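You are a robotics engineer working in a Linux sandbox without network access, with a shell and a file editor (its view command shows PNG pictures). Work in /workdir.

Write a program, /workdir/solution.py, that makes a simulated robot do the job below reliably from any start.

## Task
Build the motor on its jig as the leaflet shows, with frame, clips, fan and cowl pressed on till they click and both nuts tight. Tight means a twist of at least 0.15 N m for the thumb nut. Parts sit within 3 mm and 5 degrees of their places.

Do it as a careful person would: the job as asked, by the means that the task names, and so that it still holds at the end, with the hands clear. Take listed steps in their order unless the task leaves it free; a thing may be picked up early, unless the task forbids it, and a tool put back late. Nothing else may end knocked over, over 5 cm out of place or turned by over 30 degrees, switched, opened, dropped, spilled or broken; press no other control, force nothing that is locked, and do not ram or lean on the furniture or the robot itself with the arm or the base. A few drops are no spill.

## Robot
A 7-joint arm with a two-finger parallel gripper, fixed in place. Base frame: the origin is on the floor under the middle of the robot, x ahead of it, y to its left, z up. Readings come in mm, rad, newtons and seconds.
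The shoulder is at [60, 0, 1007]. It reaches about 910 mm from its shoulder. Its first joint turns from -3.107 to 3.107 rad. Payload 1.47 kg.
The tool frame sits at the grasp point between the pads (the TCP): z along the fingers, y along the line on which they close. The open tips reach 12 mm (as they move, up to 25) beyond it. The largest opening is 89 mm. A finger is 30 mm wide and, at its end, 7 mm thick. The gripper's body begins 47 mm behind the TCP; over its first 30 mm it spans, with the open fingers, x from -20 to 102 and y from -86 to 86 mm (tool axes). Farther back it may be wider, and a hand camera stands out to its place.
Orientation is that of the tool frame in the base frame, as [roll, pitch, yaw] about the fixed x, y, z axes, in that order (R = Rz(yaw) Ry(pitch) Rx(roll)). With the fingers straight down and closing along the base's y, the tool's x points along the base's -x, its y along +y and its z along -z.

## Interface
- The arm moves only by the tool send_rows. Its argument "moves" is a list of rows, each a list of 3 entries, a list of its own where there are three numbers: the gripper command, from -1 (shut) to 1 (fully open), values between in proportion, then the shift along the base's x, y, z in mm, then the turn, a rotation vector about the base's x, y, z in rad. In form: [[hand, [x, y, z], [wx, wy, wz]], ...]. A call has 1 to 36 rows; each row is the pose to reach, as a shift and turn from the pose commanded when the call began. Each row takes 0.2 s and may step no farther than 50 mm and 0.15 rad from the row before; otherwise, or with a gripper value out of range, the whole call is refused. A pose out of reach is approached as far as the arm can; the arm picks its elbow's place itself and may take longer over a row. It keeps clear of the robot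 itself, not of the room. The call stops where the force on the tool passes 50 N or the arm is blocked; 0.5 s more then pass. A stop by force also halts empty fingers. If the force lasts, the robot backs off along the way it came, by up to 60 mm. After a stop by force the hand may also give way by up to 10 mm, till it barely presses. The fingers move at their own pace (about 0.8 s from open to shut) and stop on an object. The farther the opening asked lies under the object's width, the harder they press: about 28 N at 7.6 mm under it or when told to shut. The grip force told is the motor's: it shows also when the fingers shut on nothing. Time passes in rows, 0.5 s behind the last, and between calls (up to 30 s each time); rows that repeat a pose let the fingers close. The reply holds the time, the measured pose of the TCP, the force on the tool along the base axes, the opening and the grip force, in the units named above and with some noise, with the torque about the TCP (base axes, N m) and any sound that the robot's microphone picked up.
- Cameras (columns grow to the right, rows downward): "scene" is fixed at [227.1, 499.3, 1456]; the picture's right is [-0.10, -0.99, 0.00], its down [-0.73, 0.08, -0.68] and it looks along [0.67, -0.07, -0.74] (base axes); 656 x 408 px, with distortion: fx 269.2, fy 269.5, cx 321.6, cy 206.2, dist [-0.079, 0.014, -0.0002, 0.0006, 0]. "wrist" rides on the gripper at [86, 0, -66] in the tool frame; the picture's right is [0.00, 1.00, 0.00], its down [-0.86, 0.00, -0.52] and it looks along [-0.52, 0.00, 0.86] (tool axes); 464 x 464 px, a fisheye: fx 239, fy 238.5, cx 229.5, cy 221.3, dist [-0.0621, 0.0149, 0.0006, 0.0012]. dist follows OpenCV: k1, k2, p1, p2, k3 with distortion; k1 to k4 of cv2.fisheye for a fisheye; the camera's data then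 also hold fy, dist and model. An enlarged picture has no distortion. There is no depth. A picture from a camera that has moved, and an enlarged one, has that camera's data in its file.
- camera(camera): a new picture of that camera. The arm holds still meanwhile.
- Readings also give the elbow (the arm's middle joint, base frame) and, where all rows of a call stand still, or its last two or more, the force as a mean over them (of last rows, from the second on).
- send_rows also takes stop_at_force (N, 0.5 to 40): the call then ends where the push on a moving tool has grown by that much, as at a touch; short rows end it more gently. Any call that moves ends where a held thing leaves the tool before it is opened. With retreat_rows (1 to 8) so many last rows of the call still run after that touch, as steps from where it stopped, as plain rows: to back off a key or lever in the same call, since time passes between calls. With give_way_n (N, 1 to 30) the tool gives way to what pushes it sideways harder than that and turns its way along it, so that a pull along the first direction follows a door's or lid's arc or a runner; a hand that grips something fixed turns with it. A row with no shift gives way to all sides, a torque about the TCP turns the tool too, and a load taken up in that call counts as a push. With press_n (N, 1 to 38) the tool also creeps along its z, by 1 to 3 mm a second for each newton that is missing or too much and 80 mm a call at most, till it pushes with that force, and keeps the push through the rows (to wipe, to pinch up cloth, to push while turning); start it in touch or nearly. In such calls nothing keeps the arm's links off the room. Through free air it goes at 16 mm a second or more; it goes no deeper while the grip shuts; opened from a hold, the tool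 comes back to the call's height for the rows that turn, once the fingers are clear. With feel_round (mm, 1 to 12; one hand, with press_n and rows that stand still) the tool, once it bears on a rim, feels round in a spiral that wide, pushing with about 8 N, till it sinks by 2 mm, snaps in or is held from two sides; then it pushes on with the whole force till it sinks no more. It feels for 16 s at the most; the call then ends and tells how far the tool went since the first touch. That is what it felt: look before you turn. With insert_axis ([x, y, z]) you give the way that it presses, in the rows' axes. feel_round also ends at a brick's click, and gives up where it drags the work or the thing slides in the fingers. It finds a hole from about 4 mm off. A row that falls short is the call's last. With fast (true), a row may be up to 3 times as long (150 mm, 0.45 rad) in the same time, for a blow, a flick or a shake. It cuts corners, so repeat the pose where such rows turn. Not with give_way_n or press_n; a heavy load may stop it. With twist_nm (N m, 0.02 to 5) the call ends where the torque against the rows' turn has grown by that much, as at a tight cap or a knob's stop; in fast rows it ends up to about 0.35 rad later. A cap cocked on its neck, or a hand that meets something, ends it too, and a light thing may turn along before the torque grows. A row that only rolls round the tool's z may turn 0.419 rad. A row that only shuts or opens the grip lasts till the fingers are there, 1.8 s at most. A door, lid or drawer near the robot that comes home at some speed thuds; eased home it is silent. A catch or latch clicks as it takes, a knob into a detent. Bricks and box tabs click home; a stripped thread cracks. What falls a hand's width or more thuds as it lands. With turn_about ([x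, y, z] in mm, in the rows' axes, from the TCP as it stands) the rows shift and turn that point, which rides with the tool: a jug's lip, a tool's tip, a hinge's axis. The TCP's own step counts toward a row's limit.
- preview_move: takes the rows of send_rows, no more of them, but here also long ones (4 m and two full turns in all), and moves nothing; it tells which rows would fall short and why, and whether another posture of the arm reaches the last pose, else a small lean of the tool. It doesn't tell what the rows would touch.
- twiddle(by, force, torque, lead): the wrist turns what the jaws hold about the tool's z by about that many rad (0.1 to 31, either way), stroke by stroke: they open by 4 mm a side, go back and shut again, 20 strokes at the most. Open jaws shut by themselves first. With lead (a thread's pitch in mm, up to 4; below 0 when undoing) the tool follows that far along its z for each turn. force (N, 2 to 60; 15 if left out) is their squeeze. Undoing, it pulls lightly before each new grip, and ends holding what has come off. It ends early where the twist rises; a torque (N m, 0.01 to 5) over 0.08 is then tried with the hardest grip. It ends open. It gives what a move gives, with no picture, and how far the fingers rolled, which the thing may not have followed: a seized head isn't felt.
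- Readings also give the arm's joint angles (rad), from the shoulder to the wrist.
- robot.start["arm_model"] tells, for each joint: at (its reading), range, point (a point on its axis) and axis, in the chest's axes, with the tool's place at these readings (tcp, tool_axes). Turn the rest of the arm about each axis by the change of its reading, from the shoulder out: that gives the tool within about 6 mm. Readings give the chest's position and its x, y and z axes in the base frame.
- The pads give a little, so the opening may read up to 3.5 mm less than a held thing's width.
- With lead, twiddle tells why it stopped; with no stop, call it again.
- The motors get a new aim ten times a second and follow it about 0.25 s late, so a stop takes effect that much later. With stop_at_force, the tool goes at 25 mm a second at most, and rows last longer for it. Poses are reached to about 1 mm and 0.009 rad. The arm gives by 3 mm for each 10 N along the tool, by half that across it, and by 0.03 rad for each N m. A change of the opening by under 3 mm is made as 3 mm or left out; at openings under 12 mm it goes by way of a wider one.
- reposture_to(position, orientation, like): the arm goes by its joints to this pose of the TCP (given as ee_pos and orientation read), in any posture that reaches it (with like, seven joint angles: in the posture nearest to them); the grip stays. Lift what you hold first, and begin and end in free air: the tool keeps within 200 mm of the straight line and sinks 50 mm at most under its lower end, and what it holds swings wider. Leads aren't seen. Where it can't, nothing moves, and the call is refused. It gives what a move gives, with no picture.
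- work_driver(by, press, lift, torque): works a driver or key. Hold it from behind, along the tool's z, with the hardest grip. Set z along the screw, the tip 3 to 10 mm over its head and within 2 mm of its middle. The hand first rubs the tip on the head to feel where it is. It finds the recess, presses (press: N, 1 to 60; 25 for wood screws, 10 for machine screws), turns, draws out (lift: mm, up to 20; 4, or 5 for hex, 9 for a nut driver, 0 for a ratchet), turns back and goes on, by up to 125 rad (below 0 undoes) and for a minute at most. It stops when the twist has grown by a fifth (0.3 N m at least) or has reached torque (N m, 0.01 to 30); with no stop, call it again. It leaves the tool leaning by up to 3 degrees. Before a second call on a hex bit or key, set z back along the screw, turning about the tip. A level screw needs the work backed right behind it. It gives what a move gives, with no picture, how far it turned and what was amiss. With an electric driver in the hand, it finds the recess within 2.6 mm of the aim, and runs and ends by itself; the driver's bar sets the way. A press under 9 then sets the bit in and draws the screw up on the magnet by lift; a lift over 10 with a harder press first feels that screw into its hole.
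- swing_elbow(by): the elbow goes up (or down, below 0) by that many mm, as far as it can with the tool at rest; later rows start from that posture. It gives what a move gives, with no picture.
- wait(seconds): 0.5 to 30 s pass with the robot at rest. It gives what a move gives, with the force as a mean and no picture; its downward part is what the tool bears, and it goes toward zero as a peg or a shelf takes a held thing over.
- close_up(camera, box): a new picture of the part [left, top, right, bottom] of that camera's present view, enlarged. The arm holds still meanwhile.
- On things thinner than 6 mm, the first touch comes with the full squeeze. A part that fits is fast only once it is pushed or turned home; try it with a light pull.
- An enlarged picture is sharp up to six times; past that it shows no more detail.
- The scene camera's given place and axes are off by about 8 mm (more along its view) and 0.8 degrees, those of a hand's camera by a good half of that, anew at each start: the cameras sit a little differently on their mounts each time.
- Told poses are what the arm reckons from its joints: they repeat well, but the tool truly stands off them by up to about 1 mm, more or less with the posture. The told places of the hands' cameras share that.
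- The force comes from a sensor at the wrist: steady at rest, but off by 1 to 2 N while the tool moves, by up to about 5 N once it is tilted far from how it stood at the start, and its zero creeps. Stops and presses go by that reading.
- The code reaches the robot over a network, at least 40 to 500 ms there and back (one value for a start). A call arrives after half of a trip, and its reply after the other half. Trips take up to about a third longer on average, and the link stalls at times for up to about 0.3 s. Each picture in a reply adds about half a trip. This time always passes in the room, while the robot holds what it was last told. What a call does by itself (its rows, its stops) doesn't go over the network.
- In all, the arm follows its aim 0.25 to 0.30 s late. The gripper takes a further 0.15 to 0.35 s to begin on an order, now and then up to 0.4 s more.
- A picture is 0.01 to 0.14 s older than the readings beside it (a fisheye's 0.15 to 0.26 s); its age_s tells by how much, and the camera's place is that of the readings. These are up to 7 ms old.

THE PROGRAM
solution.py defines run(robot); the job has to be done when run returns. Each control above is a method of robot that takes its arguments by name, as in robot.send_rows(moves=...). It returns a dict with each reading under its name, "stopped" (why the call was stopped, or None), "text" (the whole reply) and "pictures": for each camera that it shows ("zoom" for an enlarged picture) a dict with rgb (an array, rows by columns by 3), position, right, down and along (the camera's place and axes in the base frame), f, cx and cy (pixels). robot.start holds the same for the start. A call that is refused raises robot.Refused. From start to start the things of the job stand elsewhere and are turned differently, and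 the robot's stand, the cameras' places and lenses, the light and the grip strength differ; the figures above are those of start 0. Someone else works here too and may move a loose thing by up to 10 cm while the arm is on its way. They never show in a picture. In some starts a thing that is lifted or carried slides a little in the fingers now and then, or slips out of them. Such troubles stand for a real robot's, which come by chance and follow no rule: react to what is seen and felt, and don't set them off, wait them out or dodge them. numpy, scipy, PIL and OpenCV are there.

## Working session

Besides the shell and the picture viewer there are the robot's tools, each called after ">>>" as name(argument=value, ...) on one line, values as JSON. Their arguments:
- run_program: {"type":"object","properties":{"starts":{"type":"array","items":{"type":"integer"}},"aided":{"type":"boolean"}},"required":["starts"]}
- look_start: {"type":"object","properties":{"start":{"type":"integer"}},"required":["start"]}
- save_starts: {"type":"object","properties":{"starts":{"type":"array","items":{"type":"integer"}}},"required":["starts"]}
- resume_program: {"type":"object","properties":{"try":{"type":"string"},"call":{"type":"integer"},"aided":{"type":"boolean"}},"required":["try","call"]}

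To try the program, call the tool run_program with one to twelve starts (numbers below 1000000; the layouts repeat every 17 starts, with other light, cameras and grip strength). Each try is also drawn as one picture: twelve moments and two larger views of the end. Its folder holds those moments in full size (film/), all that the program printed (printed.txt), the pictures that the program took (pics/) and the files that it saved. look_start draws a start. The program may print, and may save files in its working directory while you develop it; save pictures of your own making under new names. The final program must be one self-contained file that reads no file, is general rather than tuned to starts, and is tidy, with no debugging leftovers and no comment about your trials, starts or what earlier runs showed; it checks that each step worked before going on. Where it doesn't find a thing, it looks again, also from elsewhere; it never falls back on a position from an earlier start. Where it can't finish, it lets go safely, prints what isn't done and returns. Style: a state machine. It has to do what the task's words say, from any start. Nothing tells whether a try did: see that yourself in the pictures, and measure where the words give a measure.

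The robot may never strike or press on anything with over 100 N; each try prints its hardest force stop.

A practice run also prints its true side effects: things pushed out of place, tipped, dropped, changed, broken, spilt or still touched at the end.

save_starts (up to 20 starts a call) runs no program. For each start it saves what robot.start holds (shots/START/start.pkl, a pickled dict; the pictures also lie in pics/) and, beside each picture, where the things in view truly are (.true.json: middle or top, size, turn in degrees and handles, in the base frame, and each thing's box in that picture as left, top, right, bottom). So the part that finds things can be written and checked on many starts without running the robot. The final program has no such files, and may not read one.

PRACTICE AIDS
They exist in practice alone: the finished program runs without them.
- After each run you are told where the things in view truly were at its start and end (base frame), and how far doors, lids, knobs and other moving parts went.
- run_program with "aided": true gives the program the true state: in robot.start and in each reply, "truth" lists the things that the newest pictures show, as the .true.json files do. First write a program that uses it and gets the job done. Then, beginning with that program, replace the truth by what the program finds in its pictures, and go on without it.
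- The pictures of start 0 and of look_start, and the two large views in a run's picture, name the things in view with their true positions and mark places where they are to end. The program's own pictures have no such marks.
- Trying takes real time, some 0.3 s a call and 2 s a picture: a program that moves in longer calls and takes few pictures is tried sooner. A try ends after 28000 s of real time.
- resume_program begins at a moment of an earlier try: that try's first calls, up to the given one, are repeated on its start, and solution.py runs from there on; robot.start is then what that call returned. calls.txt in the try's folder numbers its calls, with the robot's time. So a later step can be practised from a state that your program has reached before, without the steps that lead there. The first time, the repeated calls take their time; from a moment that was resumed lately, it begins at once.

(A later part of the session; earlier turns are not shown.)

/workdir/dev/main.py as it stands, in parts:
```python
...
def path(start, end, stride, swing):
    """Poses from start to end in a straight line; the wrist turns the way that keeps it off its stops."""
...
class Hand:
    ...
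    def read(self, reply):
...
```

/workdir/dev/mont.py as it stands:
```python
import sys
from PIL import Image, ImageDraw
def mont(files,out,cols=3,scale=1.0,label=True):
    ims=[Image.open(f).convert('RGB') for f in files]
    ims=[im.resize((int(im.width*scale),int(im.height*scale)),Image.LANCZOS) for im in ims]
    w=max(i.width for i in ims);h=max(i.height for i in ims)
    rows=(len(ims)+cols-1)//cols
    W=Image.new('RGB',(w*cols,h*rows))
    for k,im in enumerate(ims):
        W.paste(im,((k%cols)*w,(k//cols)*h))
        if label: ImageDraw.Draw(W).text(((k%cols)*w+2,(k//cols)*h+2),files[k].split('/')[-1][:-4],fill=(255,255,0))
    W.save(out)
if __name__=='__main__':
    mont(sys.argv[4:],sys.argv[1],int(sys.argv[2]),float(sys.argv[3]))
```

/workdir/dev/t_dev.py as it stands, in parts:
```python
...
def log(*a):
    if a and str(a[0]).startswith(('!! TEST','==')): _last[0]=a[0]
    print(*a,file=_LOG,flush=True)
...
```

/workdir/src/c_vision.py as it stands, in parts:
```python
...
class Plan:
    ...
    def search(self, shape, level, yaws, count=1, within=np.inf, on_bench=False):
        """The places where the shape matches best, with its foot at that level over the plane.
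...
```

```bash
cd /workdir; cat dev/t_dev.py; cat dev/build.sh; cat dev/lg2.sh; cat dev/ov.sh; cat dev/ed.py; cat dev/x26.py; cat dev/off.py
```

```text
# ===== dev harness =====
import pickle, time, json, os, traceback, io
np.set_printoptions(precision=2,suppress=True,linewidth=170)
_SH={k:v for k,v in list(globals().items()) if isinstance(v,Shape)}
_SH.update({'H:'+k:HOLDERS[v] for k,v in list(_SH.items()) if v in HOLDERS})
class _P(pickle.Pickler):
    def persistent_id(s,o):
        if isinstance(o,Shape): return [k for k,v in _SH.items() if v is o][0]
        if isinstance(o,_Proxy) or isinstance(o,Plan): return 'ROBOT'
    def reducer_override(s,o):
        if type(o).__name__ in ('Thing','Hand','Palette','Job','View','Grasp','DropJob') and not isinstance(o,type):
            return (dict,([('__cls',type(o).__name__.replace('Drop','')),('d',o.__dict__)],))
        return NotImplemented
def _dump(o,f):
    with open(f,'wb') as h: _P(h).dump(o)
def _load(f,robot):
    class U(pickle.Unpickler):
        def persistent_load(s,k): return robot if k=='ROBOT' else _SH[k]
    memo={}
    def fix(o):
        if isinstance(o,dict) and '__cls' in o:
            if id(o) not in memo:
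                c=globals()[o['__cls']]; n=c.__new__(c); memo[id(o)]=n
                n.__dict__.update({k:fix(v) for k,v in o['d'].items()})
            return memo[id(o)]
        if isinstance(o,list): return [fix(x) for x in o]
        if isinstance(o,tuple): return tuple(fix(x) for x in o)
        return o
    root=U(open(f,'rb')).load()
    return fix(root)
_LOG=None
_last=['']
def log(*a):
    if a and str(a[0]).startswith(('!! TEST','==')): _last[0]=a[0]
    print(*a,file=_LOG,flush=True)
class _Proxy:
    def __init__(s,r): s.r=r; s.n=0; s.start=r.start; s.Refused=r.Refused; s.job=None
    def __getattr__(s,name):
        f=getattr(s.r,name)
        def g(**kw):
            s.n+=1
            rep=f(**kw)
            if 'ee_pos' in rep and name not in('camera','close_up'):
                k={a:b for a,b in kw.items() if a not in('moves','like','orientation','position')}
                p=np.array(rep['ee_pos'])
                if s.job and s.job.jig and s.job.palette: p=carry(inverse(s.job.jig.pose),p)
                known=('time_s','ee_pos','orientation','wrist_force','moment','opening','grasp_force','joint angles','elbow','chest','joints allow','mean force')
                extra=[l for l in rep['text'].splitlines() if not l.startswith(known)]
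                extra=[l[:17] if l.startswith('stopped in row') and 'as much as was asked' in l else l for l in extra]
                k={a[:4]:b for a,b in k.items()}
                log(f"   #{s.n} {name if name!='send_rows' else len(kw['moves'])} {k or ''} t{rep['time_s']:.0f} p{p.round(1)} F{np.array(rep['wrist_force'])} w{rep['opening']}",*extra)
            return rep
        return g
_fit=fit; _R=None; _quiet=[False]; _cnt=[0]; _scores=[]
def fit(views,thing,slack,screens=(),pivot=None,reach=1.2):
    r=_fit(views,thing,slack,screens,pivot,reach)
    _scores.append(round(r.score,2))
    if not _quiet[0]:
      job=_R.job
      for v in views:
        _cnt[0]+=1
        im=cv2.resize(v.picture['rgb'][...,::-1],None,fx=1.5,fy=1.5,interpolation=cv2.INTER_CUBIC)
        im=(np.clip(im/np.percentile(im,99.5),0,1)**0.75*255).astype(np.uint8).copy()
        e=v.edges_of(r,screens)
        for p in (v.project(carry(r.pose,e[:,:3])) if len(e) else []): cv2.circle(im,(int((p[0]+.5)*1.5),int((p[1]+.5)*1.5)),1,(0,0,255),-1)
        nm=f"ov/{_R.n:04d}_{_cnt[0]%10}_{r.shape.name.replace(' ','')[:8]}.jpg"; cv2.imwrite(nm,im)
      L=inverse(job.jig.pose)@r.pose
      log(f"   fit {nm[3:-4]} s{r.score:.2f} n{len(e)} J{L[:3,3]} yaw{yaw_of(L)/DEG:.1f} up{L[:2,2]/DEG}")
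    return r
_identify=identify
def identify(views,shape,spot,screens):
    q=_quiet[0]; _quiet[0]=True; t=time.time(); n=len(_scores); r=_identify(views,shape,spot,screens); _quiet[0]=False
    log(f"   identify at {carry(inverse(_R.job.jig.pose),spot)} {time.time()-t:.0f}s",sorted(_scores[n:])[::-1][:8],f'tilt {tilt_of(r.pose)/DEG:.0f} bottom {r.bottom-_R.job.bench:.1f}')
    fit(views,r,[1e-4]*6,screens); _quiet[0]=q
    return r
_seen=Hand.seen
def _seen2(self,picture):
    v=_seen(self,picture)
    if self.robot.job.palette: pickle.dump(dict(picture=picture,tool=v.tool,width=v.width,reading=v.reading,mount=self.mount,bias=self.bias),open(f'views/{self.robot.n:04d}.pkl','wb'))
    return v
Hand.seen=_seen2
class DropJob(Job):
    k=None; armed=False
    @property
    def step(self): return STEPS[self.k or 0]
    @property
    def accounted_for(self): return sum(t.shape is self.step.shape for t in self.loose)>=sum(s.shape is self.step.shape for s in STEPS)
    def choose(self):
        if self.k is None:
            if not self.todo: return None
            self.k=self.todo.pop(0); self.armed=True; self.setbacks=0; self.n0=_R.n
            self.rng=np.random.default_rng(int(abs(self.jig.pose[0,3])*1e4)+self.k+len(self.todo))
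        if not self.armed:
            others=[t for t in self.loose[:-1] if t.shape is self.step.shape]
            for t in others: t.score=-9
        try: return Job.choose(self)
        finally:
            for t in self.loose: t.score=max(t.score,0.8)
    def bring(self):
        hand=self.hand
        if self.armed:
            self.armed=False; r=self.rng
            to=self.jig.pose[:3,3]-hand.position; to[2]=0
            T=shift(*to/np.linalg.norm(to)*r.uniform(10,50))@hand.aim
            T=T@pose(lean=(r.uniform(-.35,.35),r.choice([.45,-.45]) if hand.spare_reach(T)>100 else .3,0))
            self.ferry(shift(z=30)@T); hand.grip(hand.width+25); hand.move(shift(z=60)@hand.aim); hand.move(width=0,rest=4)
            raise Trouble('test drop')
        self.measure_held()
        print(f'OK {self.step.shape.name} calls {self.n0}-{_R.n} setbacks {self.setbacks}')
        self.ferry(shift(z=50)@self.grasp.tool); hand.move(self.grasp.tool,stride=4,rest=1,stop_at_force=5); self.let_go()
        self.loose.append(self.part); self.k=None
        return self.choose
    def withdraw(self):
        print(f'FAILED {self.step.shape.name} calls {self.n0}-{_R.n}: {self.trouble}'); self.hand.grip(self.hand.width+8); self.held=None; self.k=None
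        return self.choose
    def survey(self):
        if self.first_sights: self.trouble='not found'; return self.withdraw
        return Job.survey(self)
_run=Hand.run; _plan={}; _arm=[None]
def _run2(self,poses,**limits):
    if _arm[0] is None: return _run(self,poses,**limits)
    k=min(_arm[0],len(poses)-1); _arm[0]=None
    rows=self.rows(poses[:k+4]); c=float(np.clip(2*(self.width+9)/WIDEST-1,-1,1))
    for r in rows[max(k-1,0):]: r[0]=c
    log(f'!! TEST DROP at row {k} of {len(poses)}'); print(f'test drop step {len(self.robot.job.built)} {self.robot.job.step.shape.name} call {self.robot.n} row {k}/{len(poses)}')
    self.read(self.robot.send_rows(moves=rows)); self.aim=self.pose.copy()
    return False
Hand.run=_run2
def run(robot):
    global _LOG,_R,CRAMPED
    _LOG=open('log.txt','w')
    for d in('ov','views','st'): os.makedirs(d,exist_ok=True)
    cfg=json.load(open('/workdir/dev/cfg.json'))
    _R=R=_Proxy(robot)
    if robot.start['time_s']>1:
        job,name,R.n=_load(cfg['state'],R); state=getattr(job,cfg.get('goto') or name)
        print('replay off by',job.hand.position-robot.start['ee_pos']); job.hand.read(robot.start); job.hand.aim=job.hand.pose.copy()
        if os.path.exists('/workdir/dev/hook.py'): exec(open('/workdir/dev/hook.py').read())
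    else:
        job=Job(R); state=job.find_jig
    if cfg.get('drops'): job.__class__=DropJob; job.todo=list(cfg['drops'])
    rng=np.random.default_rng(int(job.hand.lens['rgb'].sum())+cfg.get('seed',0))
    if cfg.get('slips'): _plan.update({int(k):int(max(rng.uniform(0.4,4.5)-1.2,0)/0.2) for k in rng.choice(cfg.get('among') or range(19),cfg['slips'],replace=False)})
    nudges=set(rng.choice([3,4,7,8,9,10,11,12,14,15,16,17,18],cfg.get('nudges',0),replace=False).tolist()); cramped=CRAMPED
    R.job=job; t0=time.time(); last=None
    while state:
        name=state.__name__
        if name in('choose','check','set_down'): _dump((job,name,R.n),f'st/{R.n:04d}_{len(job.built)}_{name}.pkl')
        if len(job.built)>=cfg.get('until',99) and name=='choose': break
        log(f"== {len(job.built)} {job.step.shape.name if len(job.built)<len(STEPS) else ''} {name} call {R.n} real {time.time()-t0:.0f}")
        _quiet[0]=name in('find_jig','calibrate','survey','search')
        if name=='bring' and len(job.built) in _plan: _arm[0]=_plan.pop(len(job.built))
        CRAMPED=cramped
        if name=='choose' and len(job.built) in nudges and (job.setbacks or len(job.built) not in _plan): nudges.remove(len(job.built)); CRAMPED=-1
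        sb=job.setbacks; job.trouble_before=job.trouble; job.trouble=''
        held=None if job.held is None else job.held.copy()
        try: state=job.advance(state) if hasattr(job,'advance') else state()
        except Exception as e:
            log(traceback.format_exc()[-900:]); print('EXC',name,repr(e)); break
        if not job.trouble: job.trouble=job.trouble_before
        else:
            log('!! SETBACK',name,job.trouble); (name=='bring' and 'TEST' in _last[0]) or print(f'  s{len(job.built)} {name} #{R.n}: {job.trouble[4:44]}')
        if name=='calibrate': log('cal',_scores[-8:])
        if name=='touch_jig': log('jig',job.jig.pose[:3,3],yaw_of(job.jig.pose)/DEG,'mount',job.hand.mount[:3,3],turn_of(job.hand.mount)/DEG)
        if name in('survey',): log(' | '.join(f"{t.shape.name[:7]} {t.score:.2f} {t.middle[:2].round()}" for t in job.loose))
        if name=='count_in' and sb: print(f'  step {len(job.built)-1} done after {sb} setbacks')
        if name=='choose' and state==job.nudge: print('  nudge',R.n); log(f"   nudge cost {job.grasp.cost:.0f}",*[carry(inverse(job.jig.pose),p[:3,3]) for p in job.push])
        if name=='choose' and state==job.approach:
            log('   joints',np.array(job.hand.reply['joint angles']))
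            g=job.grasp; T=g.tool; log(f"   grasp at {T[:3,3]} wrist {wrist_turn(T)/DEG:.0f} tilt {180-tilt_of(T)/DEG:.0f} room {clearance(T,g.span+g.play,job.obstacles(job.part)):.0f} cost {g.cost:.0f} span {g.span:.1f}"+('' if g.rest is None else f" TURN to {tilt_of(g.rest)/DEG:.0f} slant {180-tilt_of(g.rest@g.hold)/DEG:.0f} drop {g.drop:.1f}"))
        if name=='bring' and held is not None and job.held is not None:
            c=(*job.step.grip,job.step.tips+3); log('   slip',carry(job.held,c)-carry(held,c),turn_of(job.held@inverse(held))/DEG)
    print('built',len(job.built),'real',round(time.time()-t0))
#!/bin/bash
cd /workdir
cat src/[a-z]_*.py > dev/main.py
if [ -n "$1" ]; then cat dev/main.py dev/$1 > solution.py; else cp dev/main.py solution.py; fi
python3 -m py_compile solution.py
#!/bin/bash
# lg2.sh run from to [width]: condensed log between call numbers
cd /workdir; awk -v a=$2 -v b=$3 '{ if (match($0,/call [0-9]+/)) n=substr($0,RSTART+5,RLENGTH-5)+0; else if (match($0,/^   #[0-9]+/)) n=substr($0,5,RLENGTH-4)+0; if(n>=a&&n<=b)print}' runs/$1*/log.txt | grep -v -E "^   #[0-9]+ [0-9]+  t.*w[0-9.]+$|^== .* (approach|pick|release|choose|recover) |joints" | sed -E 's/; the commanded pose is now the measured one//; s/ +/ /g' | cut -c1-${4:-200}
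#!/bin/bash
# ov.sh run from to [cols scale]
cd /workdir; f=$(ls runs/$1*/ov/* | awk -F/ -v a=$2 -v b=$3 '{n=substr($NF,1,4)+0; if(n>=a&&n<=b)print}')
python3 dev/mont.py pics/m.png ${4:-4} ${5:-0.55} $f
def sub(p,*pairs):
    p='/workdir/'+p; s=open(p).read()
    for a,b in zip(pairs[::2],pairs[1::2]):
        assert s.count(a)>=1,(p,a[:70])
        s=s.replace(a,b)
    open(p,'w').write(s)
def between(p,a,b,new):
    p='/workdir/'+p; s=open(p).read()
    i=s.index(a); j=s.index(b,i) if b else len(s)
    open(p,'w').write(s[:i]+new+s[j:])
from off import *
for run,n,sp,sh in (('030_start44',593,(-298,79,-33.6),BRUSH),('030_start44',367,(-298.07,78.77,-33.6),BRUSH),('030_start41',298,None,BRUSH),('027_start17',720,None,COWL)):
    import re
    L=open(glob.glob(f'/workdir/runs/{run}*/log.txt')[0]).read()
    m=re.search(r'identify at \[(.*?)\].*\n\s+fit %04d'%n,L); sp=np.array([float(x) for x in m[1].split()])
    job=state(run); ns=sorted(int(f[-8:-4]) for f in glob.glob(f'/workdir/runs/{run}*/views/*')); vs=[V(run,ns[ns.index(n)-1]),V(run,n)]
    t=identify(vs,sh,carry(job.jig.pose,sp),[]); print(run,n,[job.palette.bears_out(v,t,[]) for v in vs])
import sys,pickle,json,glob,time
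sys.path.insert(0,'/workdir/dev')
from main import *
np.set_printoptions(precision=2,suppress=True,linewidth=170)
NAMES={'drive end shield':DRIVE_SHIELD,'fan end shield':FAN_SHIELD,'small ball bearing':BEARING,'curved magnet':MAGNET,'small armature':ARMATURE,'brush plate':BRUSH_PLATE,
 'small carbon brush':BRUSH,'spacer sleeve':SLEEVE,'thumb nut':NUT,'brush clip':CLIP,'motor frame':FRAME}
def shape_of(n):
    if n in NAMES: return NAMES[n]
    if 'cowl' in n: return COWL
    if 'fan' in n: return FAN
def truth(s):
    out=[]
    for f in glob.glob(f'/workdir/shots/{s%17}/pics/*.true.json'):
        for t in json.load(open(f))['things']:
            sh=shape_of(t['name'])
            if sh is None: continue
            P=pose((*t['centre'][:2],t['foot_top_z'][0]),t['yaw']*DEG)
            if sh is MAGNET: P=P@shift(y=-17.6)
            if not any(o.shape is sh and gap(o.pose,P)<3 for o in out): out.append(Thing(sh,P))
    return out
def load(r):
    d=pickle.load(open(f'/workdir/runs/{r}/survey.pkl','rb'))
    views=[View(p,t,w).correct(d['mount'],d['bias']) for c,p,t,w in d['views']]
    cal=[View(p,t,w).correct(d['mount'],d['bias']) for p,t,w in d['cal']]
    return d,views,cal
RUNS=['008_start2','009_start0','009_start7','009_start11','009_start12']
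def draw(view,things,k=2):
    im=cv2.resize(view.picture['rgb'][...,::-1],None,fx=k,fy=k,interpolation=cv2.INTER_CUBIC)
    im=np.clip(im*(200/np.percentile(im,99)),0,255).astype(np.uint8).copy()
    for t in things:
        e=view.edges_of(t)
        if len(e)==0: continue
        for p in view.project(carry(t.pose,e[:,:3])):
            cv2.circle(im,(int((p[0]+.5)*k),int((p[1]+.5)*k)),0 if k<2 else 1,(0,0,255),-1)
    return im
def V(run,n):
    f=glob.glob(f'/workdir/runs/{run}*/views/{n:04d}.pkl')[0]
    d=pickle.load(open(f,'rb')); v=View(d['picture'],d['tool'],d['width']).correct(d['mount'],d['bias']); v.reading=d['reading']; v.name=f'{run}:{n}'
    return v
def state(run,pat=''):
    import main
    f=sorted(glob.glob(f'/workdir/runs/{run}*/st/*{pat}*'))[-1]
    class U(pickle.Unpickler):
        def persistent_load(s,k): return None if k=='ROBOT' else HOLDERS[getattr(main,k[2:])] if k[:2]=='H:' else {'PEG':HOLDERS[BEARING],'STAND':HOLDERS[ARMATURE]}.get(k) or getattr(main,k)
    memo={}
    def fix(o):
        if isinstance(o,dict) and '__cls' in o:
            if id(o) not in memo:
                c=getattr(main,o['__cls']); n=c.__new__(c); memo[id(o)]=n
                n.__dict__.update({k:fix(v) for k,v in o['d'].items()})
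            return memo[id(o)]
        if isinstance(o,list): return [fix(x) for x in o]
        if isinstance(o,tuple): return tuple(fix(x) for x in o)
        return o
    job=fix(U(open(f,'rb')).load())[0]; job.__dict__.setdefault('misses',[]); 'leaflet' in job.__dict__ or job.place_leaflet([]); return job
def show(items,cols=3,k=1.4,out='/workdir/pics/m.png',screens=()):
    ims=[]
    for it in items:
        v,things=it if isinstance(it,tuple) else (it,[])
        im=cv2.resize(v.picture['rgb'][...,::-1],None,fx=k,fy=k,interpolation=cv2.INTER_CUBIC)
        im=(np.clip(im/np.percentile(im,99.5),0,1)**0.7*255).astype(np.uint8).copy()
        for t in things:
            if isinstance(t,Thing):
                e=v.edges_of(t,screens); pts=carry(t.pose,e[:,:3]) if len(e) else []
            else: pts=t
            for p in (v.project(pts) if len(pts) else []): cv2.circle(im,(int((p[0]+.5)*k),int((p[1]+.5)*k)),1,(0,0,255),-1)
        cv2.putText(im,v.name,(3,14),0,0.5,(0,255,255),1); ims.append(im)
    while len(ims)%cols: ims.append(0*ims[0])
    cv2.imwrite(out,np.vstack([np.hstack(ims[i:i+cols]) for i in range(0,len(ims),cols)]))
```

```bash
cd /workdir; grep -n "== 14 " runs/031_start50/log.txt | head -20; cat runs/031_start50/printed.txt | head -40
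```

```text
620:== 14 fan end shield choose call 427 real 701
623:== 14 fan end shield approach call 427 real 702
628:== 14 fan end shield pick call 431 real 705
632:== 14 fan end shield bring call 434 real 707
638:== 14 fan end shield insert call 438 real 721
645:== 14 fan end shield recover call 443 real 757
649:== 14 fan end shield bring call 445 real 760
655:== 14 fan end shield recover call 447 real 768
660:== 14 fan end shield put_down call 449 real 771
665:== 14 fan end shield search call 453 real 790
683:== 14 fan end shield choose call 471 real 846
686:== 14 fan end shield approach call 471 real 858
690:== 14 fan end shield recover call 473 real 865
692:== 14 fan end shield search call 474 real 868
769:== 14 fan end shield survey call 562 real 1099
783:== 14 fan end shield choose call 586 real 1129
785:== 14 fan end shield recover call 586 real 1129
787:== 14 fan end shield search call 587 real 1129
860:== 14 fan end shield survey call 671 real 1322
874:== 14 fan end shield choose call 695 real 1346
test drop step 0 drive end shield call 49 row 4/22
  step 0 done after 1 setbacks
test drop step 4 magnet call 150 row 10/40
  step 4 done after 1 setbacks
test drop step 6 brush plate call 208 row 1/34
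  step 6 done after 1 setbacks
test drop step 7 brush call 244 row 16/24
  step 7 done after 1 setbacks
  step 8 done after 1 setbacks
  s14 insert #443: fan end shield does not go in
  s14 bring #447: fan end shield does not show in the fing
  s14 recover #449: fan end shield does not show in the fing
  s14 approach #473: fan end shield is not where it was
  s14 choose #586: an end shield is to be had
  s14 choose #695: an end shield is to be had
  s14 choose #812: an end shield is to be had
  s14 choose #921: an end shield is to be had
  s14 choose #1036: an end shield is to be had
Not done: fan end shield, thumb nut, thumb nut, fan, cowl ().
built 14 real 1909
```

```bash
cd /workdir; cat dev/x27.py; python3 dev/x27.py 2>&1 | tail -40
```

```text
import re,glob,collections,numpy as np,os
tot=collections.Counter(); rows=collections.defaultdict(list)
for d in sorted(glob.glob('/workdir/runs/02[5-9]*')+glob.glob('/workdir/runs/03*')):
    if not os.path.exists(d+'/log.txt'): continue
    L=open(d+'/log.txt').read()
    for m in re.finditer(r'== (\d+) ([a-z ]+) insert call (\d+).*\n((?:[^=].*\n)*)',L):
        k=int(m[1]); tot[k]+=1; b=m[4]; ls=[l for l in b.splitlines() if l.startswith('   #')]
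        P=lambda l:np.array([float(x) for x in re.search(r' p\[(.*?)\]',l)[1].split()])
        for i,l in enumerate(ls):
            if "'feel'" in l:
                a,c,s=P(ls[i-1]),P(l),P(ls[i-2]); ts=[int(re.search(r' t(\d+)',x)[1]) for x in ls[i-1:i+1]]
                rows[k].append(f"{os.path.basename(d)[1:].replace('_start',':')}#{m[3]} dn{s[2]-a[2]:.0f} dr{np.linalg.norm((a-s)[:2]):.1f} sank{a[2]-c[2]:.0f} {ts[1]-ts[0]}s{' FAIL' if 'SETBACK' in b else ''}")
for k in sorted(tot): print(k,tot[k],len(rows[k]),' | '.join(rows[k]))
0 46 0 
1 46 1 25:10#109 dn4 dr0.9 sank0 8s
2 47 0 
3 46 8 27:22#149 dn9 dr0.2 sank6 10s FAIL | 27:22#157 dn10 dr1.5 sank33 13s | 28:27#144 dn9 dr1.0 sank34 15s | 28:28#147 dn6 dr0.8 sank37 10s | 30:46#136 dn5 dr0.3 sank37 9s | 31:55#143 dn6 dr0.7 sank1 17s FAIL | 31:55#151 dn6 dr0.6 sank1 17s FAIL | 31:55#159 dn7 dr0.1 sank1 17s FAIL
4 43 3 28:28#185 dn30 dr1.2 sank13 19s FAIL | 29:38#253 dn8 dr0.3 sank36 8s | 31:55#206 dn7 dr0.6 sank36 13s FAIL
5 40 0 
6 39 2 29:35#274 dn13 dr0.4 sank48 21s | 30:42#252 dn12 dr0.1 sank45 5s
7 39 2 27:16#218 dn14 dr0.5 sank4 17s | 27:22#240 dn14 dr1.2 sank5 17s
8 38 2 25:13#260 dn12 dr0.7 sank5 6s | 28:27#335 dn13 dr0.4 sank4 18s
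9 38 3 25:8#252 dn13 dr1.2 sank5 6s | 28:26#253 dn14 dr0.4 sank4 17s | 29:36#283 dn13 dr1.1 sank5 5s
10 42 10 25:13#342 dn13 dr0.6 sank5 5s | 25:14#341 dn4 dr0.2 sank0 17s FAIL | 25:14#350 dn2 dr1.1 sank0 17s FAIL | 25:14#392 dn11 dr1.0 sank5 6s | 27:17#322 dn14 dr0.5 sank5 5s | 28:29#342 dn13 dr0.9 sank5 6s | 29:35#357 dn13 dr1.4 sank5 6s | 29:38#400 dn12 dr0.9 sank5 5s | 30:45#306 dn12 dr0.3 sank5 5s | 30:47#315 dn13 dr0.9 sank5 6s
11 41 18 25:10#386 dn6 dr0.4 sank43 5s | 25:4#378 dn20 dr0.3 sank27 18s | 27:18#404 dn5 dr0.6 sank43 5s | 27:19#326 dn7 dr0.8 sank43 4s | 27:20#364 dn20 dr0.2 sank28 4s | 27:22#421 dn6 dr0.6 sank42 5s | 28:25#332 dn5 dr0.5 sank43 20s FAIL | 28:26#297 dn6 dr0.4 sank42 20s | 28:30#335 dn4 dr0.2 sank43 6s | 28:31#350 dn4 dr0.5 sank43 5s | 29:34#413 dn20 dr0.4 sank26 13s FAIL | 29:34#421 dn1 dr0.2 sank44 9s | 30:41#395 dn6 dr0.4 sank42 14s FAIL | 30:42#372 dn4 dr0.3 sank42 5s | 31:49#492 dn20 dr0.3 sank28 19s | 31:52#376 dn5 dr0.3 sank42 5s | 31:55#456 dn5 dr0.1 sank42 20s | 31:56#388 dn21 dr0.5 sank27 19s
12 38 23 25:4#401 dn20 dr0.9 sank28 19s | 25:8#395 dn21 dr0.5 sank27 19s | 27:17#405 dn6 dr0.4 sank42 5s | 27:18#425 dn21 dr0.4 sank27 19s | 27:19#361 dn4 dr0.3 sank43 5s | 27:20#385 dn5 dr0.3 sank43 6s | 27:22#455 dn6 dr0.5 sank42 20s | 27:24#551 dn6 dr0.4 sank43 5s | 28:25#361 dn5 dr0.2 sank42 5s | 28:27#458 dn5 dr0.6 sank43 20s | 28:28#779 dn5 dr0.4 sank42 5s | 28:30#355 dn5 dr0.5 sank42 5s | 28:31#387 dn21 dr0.3 sank27 18s | 28:32#432 dn21 dr0.2 sank27 19s | 29:33#505 dn20 dr0.4 sank27 19s | 29:36#385 dn5 dr0.4 sank42 5s | 30:41#425 dn4 dr0.2 sank42 5s | 30:42#392 dn4 dr0.8 sank43 6s | 30:43#409 dn20 dr0.2 sank27 19s | 31:49#513 dn5 dr0.5 sank42 20s | 31:50#393 dn5 dr0.6 sank42 4s | 31:52#397 dn4 dr0.7 sank43 4s | 31:55#480 dn4 dr0.3 sank42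 5s
13 36 0 
14 36 4 27:19#414 dn27 dr1.1 sank7 18s | 28:30#407 dn12 dr0.4 sank22 4s | 29:39#440 dn28 dr0.3 sank6 17s | 31:50#438 dn8 dr1.1 sank6 17s FAIL
15 35 7 27:17#461 dn5 dr0.2 sank5 18s | 27:20#456 dn6 dr0.5 sank6 17s | 28:28#837 dn4 dr1.0 sank6 3s | 28:30#426 dn6 dr0.4 sank5 18s | 29:33#575 dn6 dr0.5 sank5 18s | 29:34#540 dn5 dr0.8 sank6 17s | 30:45#482 dn6 dr0.4 sank5 18s
16 33 11 25:13#514 dn6 dr0.5 sank5 18s | 25:4#520 dn6 dr0.3 sank6 17s | 27:20#553 dn6 dr0.7 sank6 17s | 28:27#605 dn6 dr0.5 sank4 18s | 28:32#568 dn6 dr0.5 sank5 17s | 29:36#500 dn6 dr0.7 sank5 18s | 29:39#519 dn5 dr0.3 sank6 17s | 30:42#570 dn5 dr0.1 sank6 18s | 30:43#524 dn6 dr0.1 sank6 17s | 30:45#522 dn6 dr0.3 sank5 18s | 31:49#624 dn5 dr0.1 sank6 18s
17 33 9 25:13#551 dn7 dr0.1 sank12 18s | 25:8#524 dn5 dr0.9 sank13 18s | 27:24#805 dn6 dr0.8 sank13 3s | 28:31#586 dn6 dr0.4 sank13 3s | 29:36#536 dn6 dr0.7 sank12 3s | 29:38#583 dn7 dr0.5 sank12 18s | 30:41#608 dn6 dr0.5 sank12 3s | 30:42#609 dn6 dr1.0 sank13 6s | 31:51#664 dn6 dr0.5 sank12 3s
18 35 1 28:29#633 dn16 dr0.6 sank1 18s FAIL
```

```bash
cd /workdir; sed -n 632,664p runs/031_start50/log.txt | cut -c1-330; echo ------; dev/lg2.sh 031_start55 138 175 300
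```

```text
== 14 fan end shield bring call 434 real 707
   #435 32  t894 p[-60.9   1.3 155.1] F[ 0.   0.3 -1. ] w58.1
   #436 10  t897 p[-44.1   2.5 161.7] F[ 0.2 -0.2 -0.9] w58.1
   fit 0437_0_fanendsh s0.77 n342 J[-43.24   2.33 139.74] yaw-0.3 up[-0.28 -0.12]
   fit 0438_1_brushpla s0.79 n78 J[ 0.54  1.31 69.86] yaw-0.6 up[ 0.01 -0.01]
   slip [ 0.96  0.2  -0.04] [ 0.01  0.28 -0.1 ]
== 14 fan end shield insert call 438 real 721
   #439 6  t899 p[  0.1   2.2 151.3] F[-0.3  0.  -1.1] w58.1
   #440 5  t901 p[ -0.1   2.1 151.4] F[ 0.1  0.  -0.6] w58.1
   #441 5  t902 p[ -0.2   2.1 151.6] F[ 0.2 -0.3 -0.9] w58.1
   #442 10 {'stop': 5} t904 p[ -1.    2.9 143.2] F[-0.5  1.9 -1. ] w58.1 stopped in row 5:
   #443 2 {'pres': 10, 'feel': 3, 'inse': [0, 0, -1]} t921 p[ -0.7   0.9 137.6] F[1.3 4.3 5.8] w57.7 the tool went since the first touch: [-0.7, -1.5, -1.8]
!! SETBACK insert the fan end shield does not go in
== 14 fan end shield recover call 443 real 757
   #444 2  t922 p[ -0.6   0.8 137.6] F[1.2 4.3 6. ] w57.7
   fit 0445_2_fanendsh s0.23 n340 J[  0.51   1.16 114.57] yaw0.5 up[-0.57 -0.64]
   fit 0445_3_fanendsh s0.50 n333 J[  1.85   1.27 113.91] yaw0.1 up[-8.29 -0.74]
== 14 fan end shield bring call 445 real 760
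   #446 11  t926 p[-42.5  -1.1 159.2] F[ 0.1  0.  -8.7] w57.7
   fit 0447_4_fanendsh s0.14 n333 J[-43.76  -0.61 135.61] yaw-1.2 up[0.15 0.73]
   fit 0447_5_fanendsh s0.15 n333 J[-44.61  -1.02 137.51] yaw-1.9 up[0.89 0.18]
!! SETBACK bring the fan end shield does not show in the fingers
   slip [0. 0. 0.] [-0. -0. -0.]
== 14 fan end shield recover call 447 real 768
   #448 2  t927 p[-42.4  -1.1 159.1] F[ 0.3 -0.3 -8.7] w57.7
   fit 0449_6_fanendsh s0.17 n332 J[-43.85  -1.4  135.35] yaw-0.5 up[-0.04  0.49]
   fit 0449_7_fanendsh s0.19 n304 J[-42.11  -1.47 143.37] yaw-0.6 up[-13.53  -0.32]
!! SETBACK recover the fan end shield does not show in the fingers
== 14 fan end shield put_down call 449 real 771
   #450 21  t933 p[-159.3   42.   120.4] F[-0.8 -1.   4.5] w57.7
   #451 34 {'stop': 3} t934 p[-159.4   41.9  125.2] F[-1.  -0.6 -0.6] w57.7 stopped in row 2:
   #452 2  t936 p[-159.4   41.4  123.7] F[0.2 0.  0.3] w67.9
   #453 4  t937 p[-156.4   40.7  149. ] F[0.2 0.  0.1] w67.9
------
== 3 magnet bring call 139 real 292
 fit 0142_0_magnet s0.77 n110 J[-44.93 0.96 127.24] yaw5.2 up[1.81 0.09]
 fit 0143_1_frame s0.77 n354 J[0.58 0.33 9.98] yaw-0.2 up[0. 0.02]
 slip [-0.94 0.33 0.46] [-0.03 -1.47 -5.2 ]
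== 3 magnet insert call 143 real 306
 #145 12 {'stop': 5} t318 p[ 0.8 18.8 131.9] F[-0.2 -0.4 0. ] w11.6 stopped in row 4:
 #146 2 {'pres': 10, 'feel': 3, 'inse': [0, 0, -1]} t335 p[ 1.1 16.9 130.9] F[1.1 0.2 6.6] w11.6 the tool went since the first touch: [-1.3, -1.8, -1.1]
!! SETBACK insert the magnet does not go in
 fit 0148_2_magnet s0.42 n108 J[ 2.47 -1.38 66.12] yaw-1.1 up[-1.21 0.28]
 fit 0148_3_magnet s0.67 n113 J[ 3.38 -1.75 67.1 ] yaw-4.2 up[-1.2 0.44]
== 3 magnet bring call 148 real 331
 fit 0150_4_magnet s0.71 n110 J[-45.66 -0.91 122.09] yaw-0.5 up[0.14 0.52]
 fit 0150_5_magnet s0.71 n110 J[-45.87 -0.86 121.76] yaw-0.7 up[-0.09 0.57]
 fit 0151_6_frame s0.73 n340 J[ 1.67 0.39 10.05] yaw-1.4 up[-0.03 0.07]
 slip [-0.05 -0.07 0.14] [-0.15 0.01 0.41]
== 3 magnet insert call 151 real 336
 #153 12 {'stop': 5} t344 p[ -0.3 19.3 131.5] F[0. 0. 0.2] w11.6 stopped in row 4:
 #154 2 {'pres': 10, 'feel': 3, 'inse': [0, 0, -1]} t361 p[ -0.5 19.2 130.2] F[-0.3 -3.5 7.8] w11.6 the tool went since the first touch: [-0.4, 0.0, -1.1]
!! SETBACK insert the magnet does not go in
 fit 0156_7_magnet s0.62 n112 J[ 2.2 0.62 66.51] yaw-3.6 up[-2.24 1. ]
 fit 0156_8_magnet s0.64 n110 J[-0.06 1. 64.76] yaw-4.7 up[-2.04 1.09]
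== 3 magnet bring call 156 real 360
 fit 0158_9_magnet s0.75 n112 J[-47.64 2.65 121.63] yaw-0.0 up[0.59 0.12]
 fit 0159_0_frame s0.78 n339 J[ 1.36 0.49 10.06] yaw-1.4 up[-0.05 0.07]
 slip [-0.06 -0.05 0.24] [-0.08 0.14 -0.16]
== 3 magnet insert call 159 real 364
 #162 12 {'stop': 5} t372 p[ 0.4 18.2 131.1] F[-0.2 -0.2 0.2] w11.6 stopped in row 5:
 #163 2 {'pres': 10, 'feel': 3, 'inse': [0, 0, -1]} t389 p[ -0.9 20.3 130.3] F[-2.3 -3.7 7.5] w11.6 the tool went since the first touch: [0.3, 2.1, -0.9]
!! SETBACK insert the magnet does not go in
== 3 magnet put_down call 163 real 385
 #165 19 {'stop': 3} t398 p[ 59.3 100. 30.5] F[ 0.4 -0.1 -0.3] w11.6 stopped in row 11
== 3 magnet search call 167 real 393
 identify at [ 63.1 99.25 -33.85] 13s [0.97, 0.97, 0.97, 0.97, 0.79, 0.79, 0.79, 0.79] tilt 0 bottom -0.5
 fit 0173_2_magnet s0.75 n147 J[ 60.04 82. -34.38] yaw-15.0 up[-0.22 0.1 ]
 grasp at [710.13 279.28 803.95] wrist -83 tilt 0 room 5 cost 14 span 13.2
 fit 0175_3_magnet s0.85 n168 J[ 59.95 81.98 -34.05] yaw-14.6 up[-0. 0.05]
```

```bash
cd /workdir; dev/ov.sh 031_start55 140 159 4 0.55; ls runs/031_start55/ov | awk -F_ '$1>=140 && $1<=159'
```

```text
0142_0_magnet.jpg
0143_1_frame.jpg
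0148_2_magnet.jpg
0148_3_magnet.jpg
0150_4_magnet.jpg
0150_5_magnet.jpg
0151_6_frame.jpg
0156_7_magnet.jpg
0156_8_magnet.jpg
0158_9_magnet.jpg
0159_0_frame.jpg
```

View /workdir/pics/m.png

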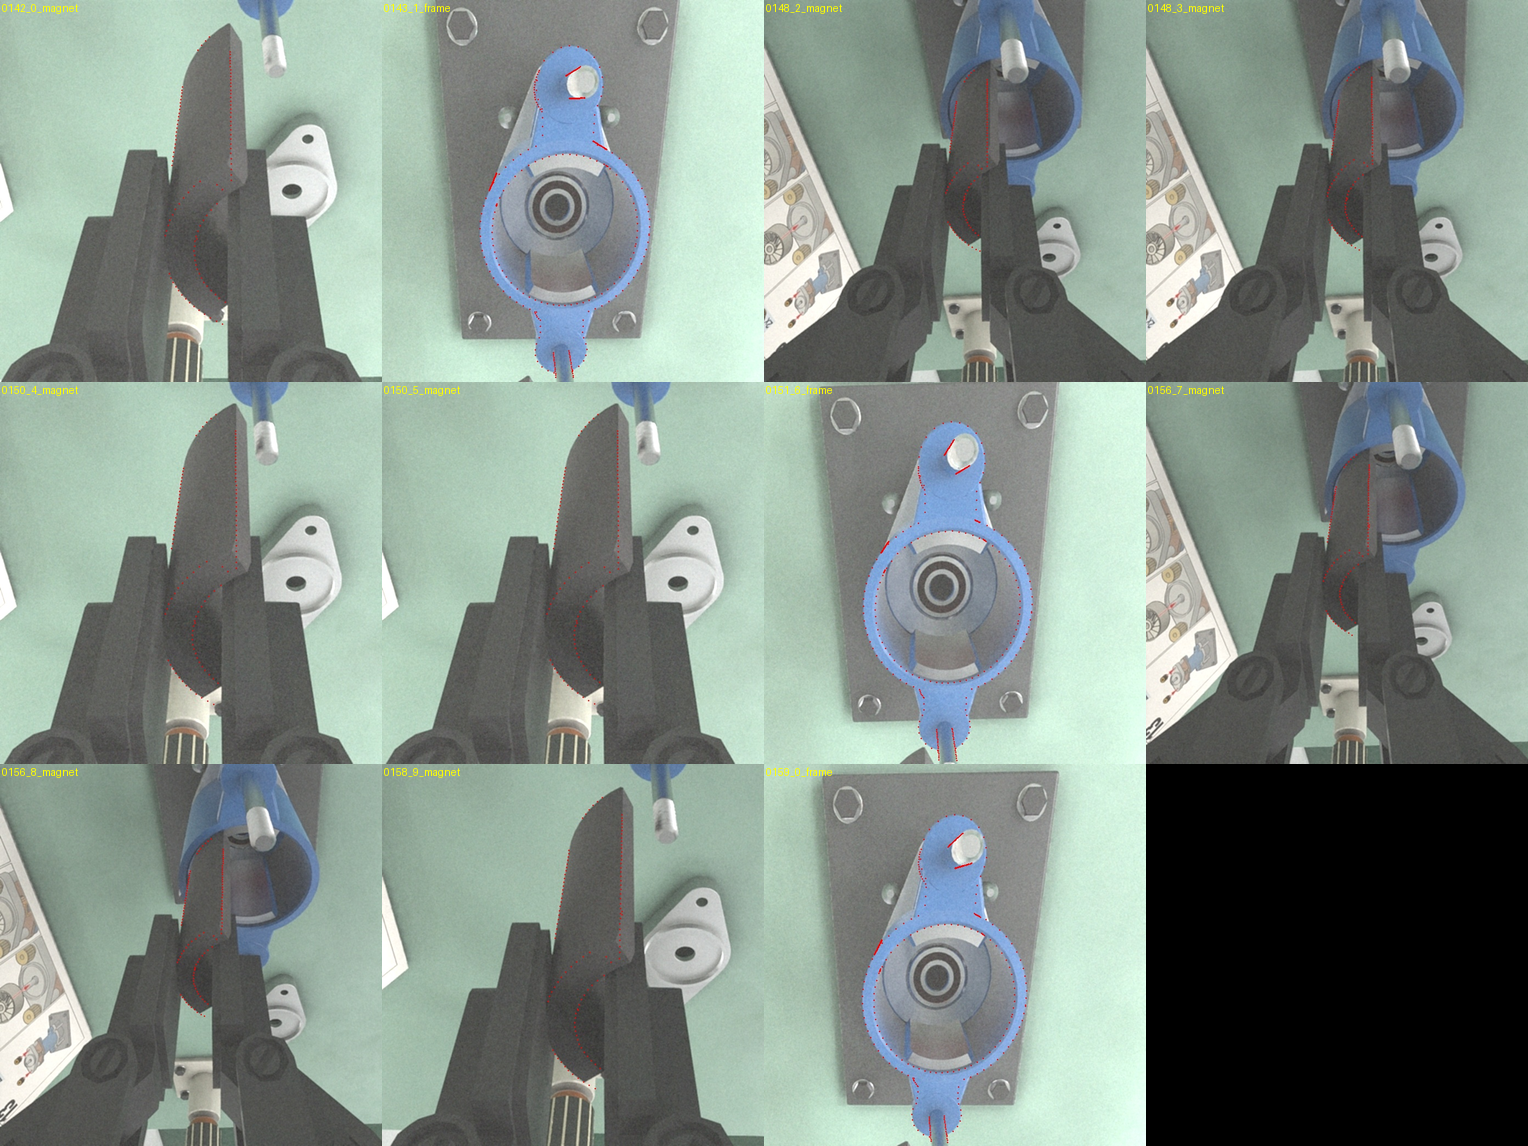

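```bash
cd /workdir; dev/lg2.sh 031_start54 84 100 220; cat > dev/x28.py <<'E'
import re,glob,collections,numpy as np,os
rows=collections.defaultdict(list)
for d in sorted(glob.glob('/workdir/runs/02[7-9]*')+glob.glob('/workdir/runs/03*')):
    if not os.path.exists(d+'/log.txt'): continue
    L=open(d+'/log.txt').read()
    for m in re.finditer(r'== (\d+) ([a-z ]+) pick call (\d+).*\n((?:[^=].*\n)*)',L):
        k=int(m[1]); b=m[4]; ls=[l for l in b.splitlines() if l.startswith('   #')]
        F=lambda l:np.array([float(x) for x in re.search(r' F\[(.*?)\]',l)[1].split()])
        if len(ls)==3 and 'SETBACK' not in b: rows[m[2]].append(F(ls[2])[2])
for k,v in rows.items(): print(k,len(v),np.percentile(v,[0,5,50,95,100]).round(1))
E
python3 dev/x28.py
```

```text
 #86 18 {'stop': 6} t183 p[-101.1 116.2 34. ] F[0. 0.1 0.1] w69.6
== 2 frame bring call 88 real 199
!! TEST DROP at row 14 of 17
!! SETBACK bring the frame was lost or held up on the way
 slip [0. 0. 0.] [-0. -0. -0.]
== 2 frame search call 91 real 205
 identify at [-80.55 -1.61 -33.21] 34s [0.39, 0.36, 0.35, 0.35, 0.33, 0.31, 0.31, 0.31] tilt 89 bottom 0.3
 fit 0097_7_frame s0.27 n621 J[-104.25 37.38 -4.68] yaw28.4 up[ 27.08 -50.49]
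drive end shield 49 [-2.  -1.8 -1.2 -0.9 -0.6]
bearing 103 [-2.  -1.  -0.3  0.6  0.9]
frame 50 [-6.3 -6.  -5.5 -5.  -4.7]
magnet 119 [-1.4 -1.3 -0.7  0.  10.6]
armature 53 [-5.  -4.8 -4.1 -3.4 -3.1]
brush plate 58 [-1.4 -1.1 -0.5  0.3  1. ]
brush 94 [-21.1  -0.9  -0.1   0.3   0.9]
clip 102 [-1.5 -0.6 -0.1  0.5  1.1]
sleeve 90 [-1.  -0.7 -0.2  0.6  1.2]
fan end shield 42 [-2.3 -2.  -1.2 -0.5 -0.1]
thumb nut 105 [-1.8 -1.3 -0.5  0.3  1. ]
fan 35 [-1.4 -1.1 -0.4  0.6  0.8]
cowl 37 [-1.7 -1.2 -0.6  0.5  1. ]
```

```bash
cd /workdir; dev/lg2.sh 031_start49 120 200 200 | head -70; dev/ov.sh 031_start49 126 141 4 0.55
```

```text
 #121 13 {'stop': 5} t280 p[ 0.3 18.7 95.2] F[-0.4 0.2 2.2] w13.3
== 3 magnet check call 123 real 280
 fit 0129_8_magnet s0.84 n140 J[ 0.23 0.66 13.6 ] yaw0.6 up[-0.09 -0.42]
 fit 0129_0_magnet s0.83 n140 J[ 0.24 0.66 13.6 ] yaw0.6 up[-0.1 -0.41]
== 3 magnet count_in call 129 real 284
 grasp at [316.79 498.92 780.2 ] wrist -38 tilt 30 room 9 cost 44 span 40.1 TURN to 0 slant 30 drop 0.0
 fit 0131_1_magnet s0.57 n174 J[-371.74 -30.81 -33.87] yaw-10.9 up[-0.04 -0.01]
!! SETBACK approach the magnet is not where it was
== 4 magnet search call 132 real 292
 identify at [-366.1 -15.61 -33.94] 8s [0.9, 0.9, 0.9, 0.9, 0.79, 0.79, 0.79, 0.79] tilt 0 bottom -0.2
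 fit 0138_3_magnet s0.72 n172 J[-371.33 -31.09 -34.16] yaw-20.1 up[-0.04 -0.02]
 grasp at [316.85 498.89 780.12] wrist -38 tilt 30 room 9 cost 39 span 40.1 TURN to 0 slant 30 drop 0.0
 fit 0140_4_magnet s0.47 n186 J[-371.87 -30.64 -33.96] yaw-13.1 up[-0.05 0. ]
!! SETBACK approach the magnet is not where it was
== 4 magnet search call 141 real 319
 identify at [-365.04 -14.55 -33.94] 9s [0.8, 0.8, 0.8, 0.8, 0.73, 0.73, 0.72, 0.72] tilt 0 bottom 0.0
 fit 0147_6_magnet s0.73 n207 J[-371.76 -30.95 -34. ] yaw-21.3 up[-0.02 -0.25]
 grasp at [316.72 499.14 780.12] wrist -39 tilt 30 room 9 cost 44 span 40.1 TURN to 0 slant 30 drop 0.0
 fit 0149_7_magnet s0.60 n177 J[-372.05 -30.71 -33.99] yaw-11.9 up[-0.06 -0.07]
!! SETBACK approach the magnet is not where it was
== 4 magnet search call 150 real 344
 identify at [-365.04 -14.55 -33.94] 5s [0.88, 0.88, 0.88, 0.88, 0.82, 0.82, 0.82, 0.81] tilt 0 bottom -0.5
 fit 0156_9_magnet s0.68 n175 J[-371.41 -30.96 -34.5 ] yaw-20.6 up[ 0.07 -0.19]
 grasp at [316.92 498.98 780.12] wrist -38 tilt 30 room 9 cost 39 span 40.1 TURN to 0 slant 30 drop 0.0
 fit 0158_0_magnet s0.60 n180 J[-371.7 -30.79 -33.98] yaw-14.0 up[-0.03 -0.04]
!! SETBACK approach the magnet is not where it was
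== 4 magnet search call 159 real 366
 identify at [-366.1 -13.49 -33.94] 10s [0.81, 0.81, 0.81, 0.81, 0.72, 0.72, 0.72, 0.72] tilt 0 bottom -0.0
 fit 0165_2_magnet s0.72 n207 J[-371.67 -31.09 -34.05] yaw-21.2 up[ 0.06 -0.21]
 grasp at [316.67 498.99 780.12] wrist -39 tilt 30 room 9 cost 44 span 40.1 TURN to 0 slant 30 drop 0.0
 fit 0167_3_magnet s0.49 n186 J[-372.02 -30.68 -33.94] yaw-12.8 up[-0.03 0.05]
!! SETBACK approach the magnet is not where it was
== 4 magnet search call 168 real 398
 identify at [-367.16 -14.55 -33.94] 7s [0.91, 0.91, 0.91, 0.91, 0.81, 0.81, 0.81, 0.81] tilt 0 bottom -1.0
 fit 0174_5_magnet s0.73 n173 J[-371.61 -31.15 -35.05] yaw-20.2 up[-0.03 -0.15]
 grasp at [316.62 499.04 780.12] wrist -38 tilt 30 room 9 cost 39 span 40.1 TURN to 0 slant 30 drop 0.0
 fit 0176_6_magnet s0.59 n175 J[-372.14 -30.8 -33.96] yaw-10.5 up[-0.04 0.01]
!! SETBACK approach the magnet is not where it was
== 4 magnet search call 177 real 428
 identify at [-365.04 -14.55 -33.94] 8s [0.83, 0.83, 0.83, 0.83, 0.75, 0.74, 0.74, 0.74] tilt 0 bottom -0.0
 fit 0183_8_magnet s0.75 n207 J[-371.72 -30.76 -33.99] yaw-21.2 up[ 0.08 -0.18]
 grasp at [316.88 499.25 780.12] wrist -39 tilt 30 room 9 cost 43 span 40.1 TURN to 0 slant 30 drop 0.0
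 fit 0185_9_magnet s0.56 n174 J[-371.96 -30.8 -33.95] yaw-11.4 up[-0.04 0.01]
!! SETBACK approach the magnet is not where it was
== 4 magnet search call 186 real 460
 identify at [-365.04 -14.55 -33.94] 5s [0.89, 0.89, 0.89, 0.89, 0.82, 0.82, 0.82, 0.82] tilt 0 bottom -0.1
 fit 0192_1_magnet s0.74 n174 J[-371.43 -31.05 -34.13] yaw-20.6 up[ 0.01 -0.07]
 grasp at [316.84 498.91 780.12] wrist -38 tilt 30 room 9 cost 39 span 40.1 TURN to 0 slant 30 drop 0.0
 fit 0194_2_magnet s0.58 n180 J[-371.74 -30.53 -33.96] yaw-12.6 up[-0.06 -0.02]
 #198 12 {'stop': 6} t502 p[-370.6 -22.7 5.6] F[-0.2 0.9 -0.1] w51.7
== 4 magnet set_down call 200 real 488
```

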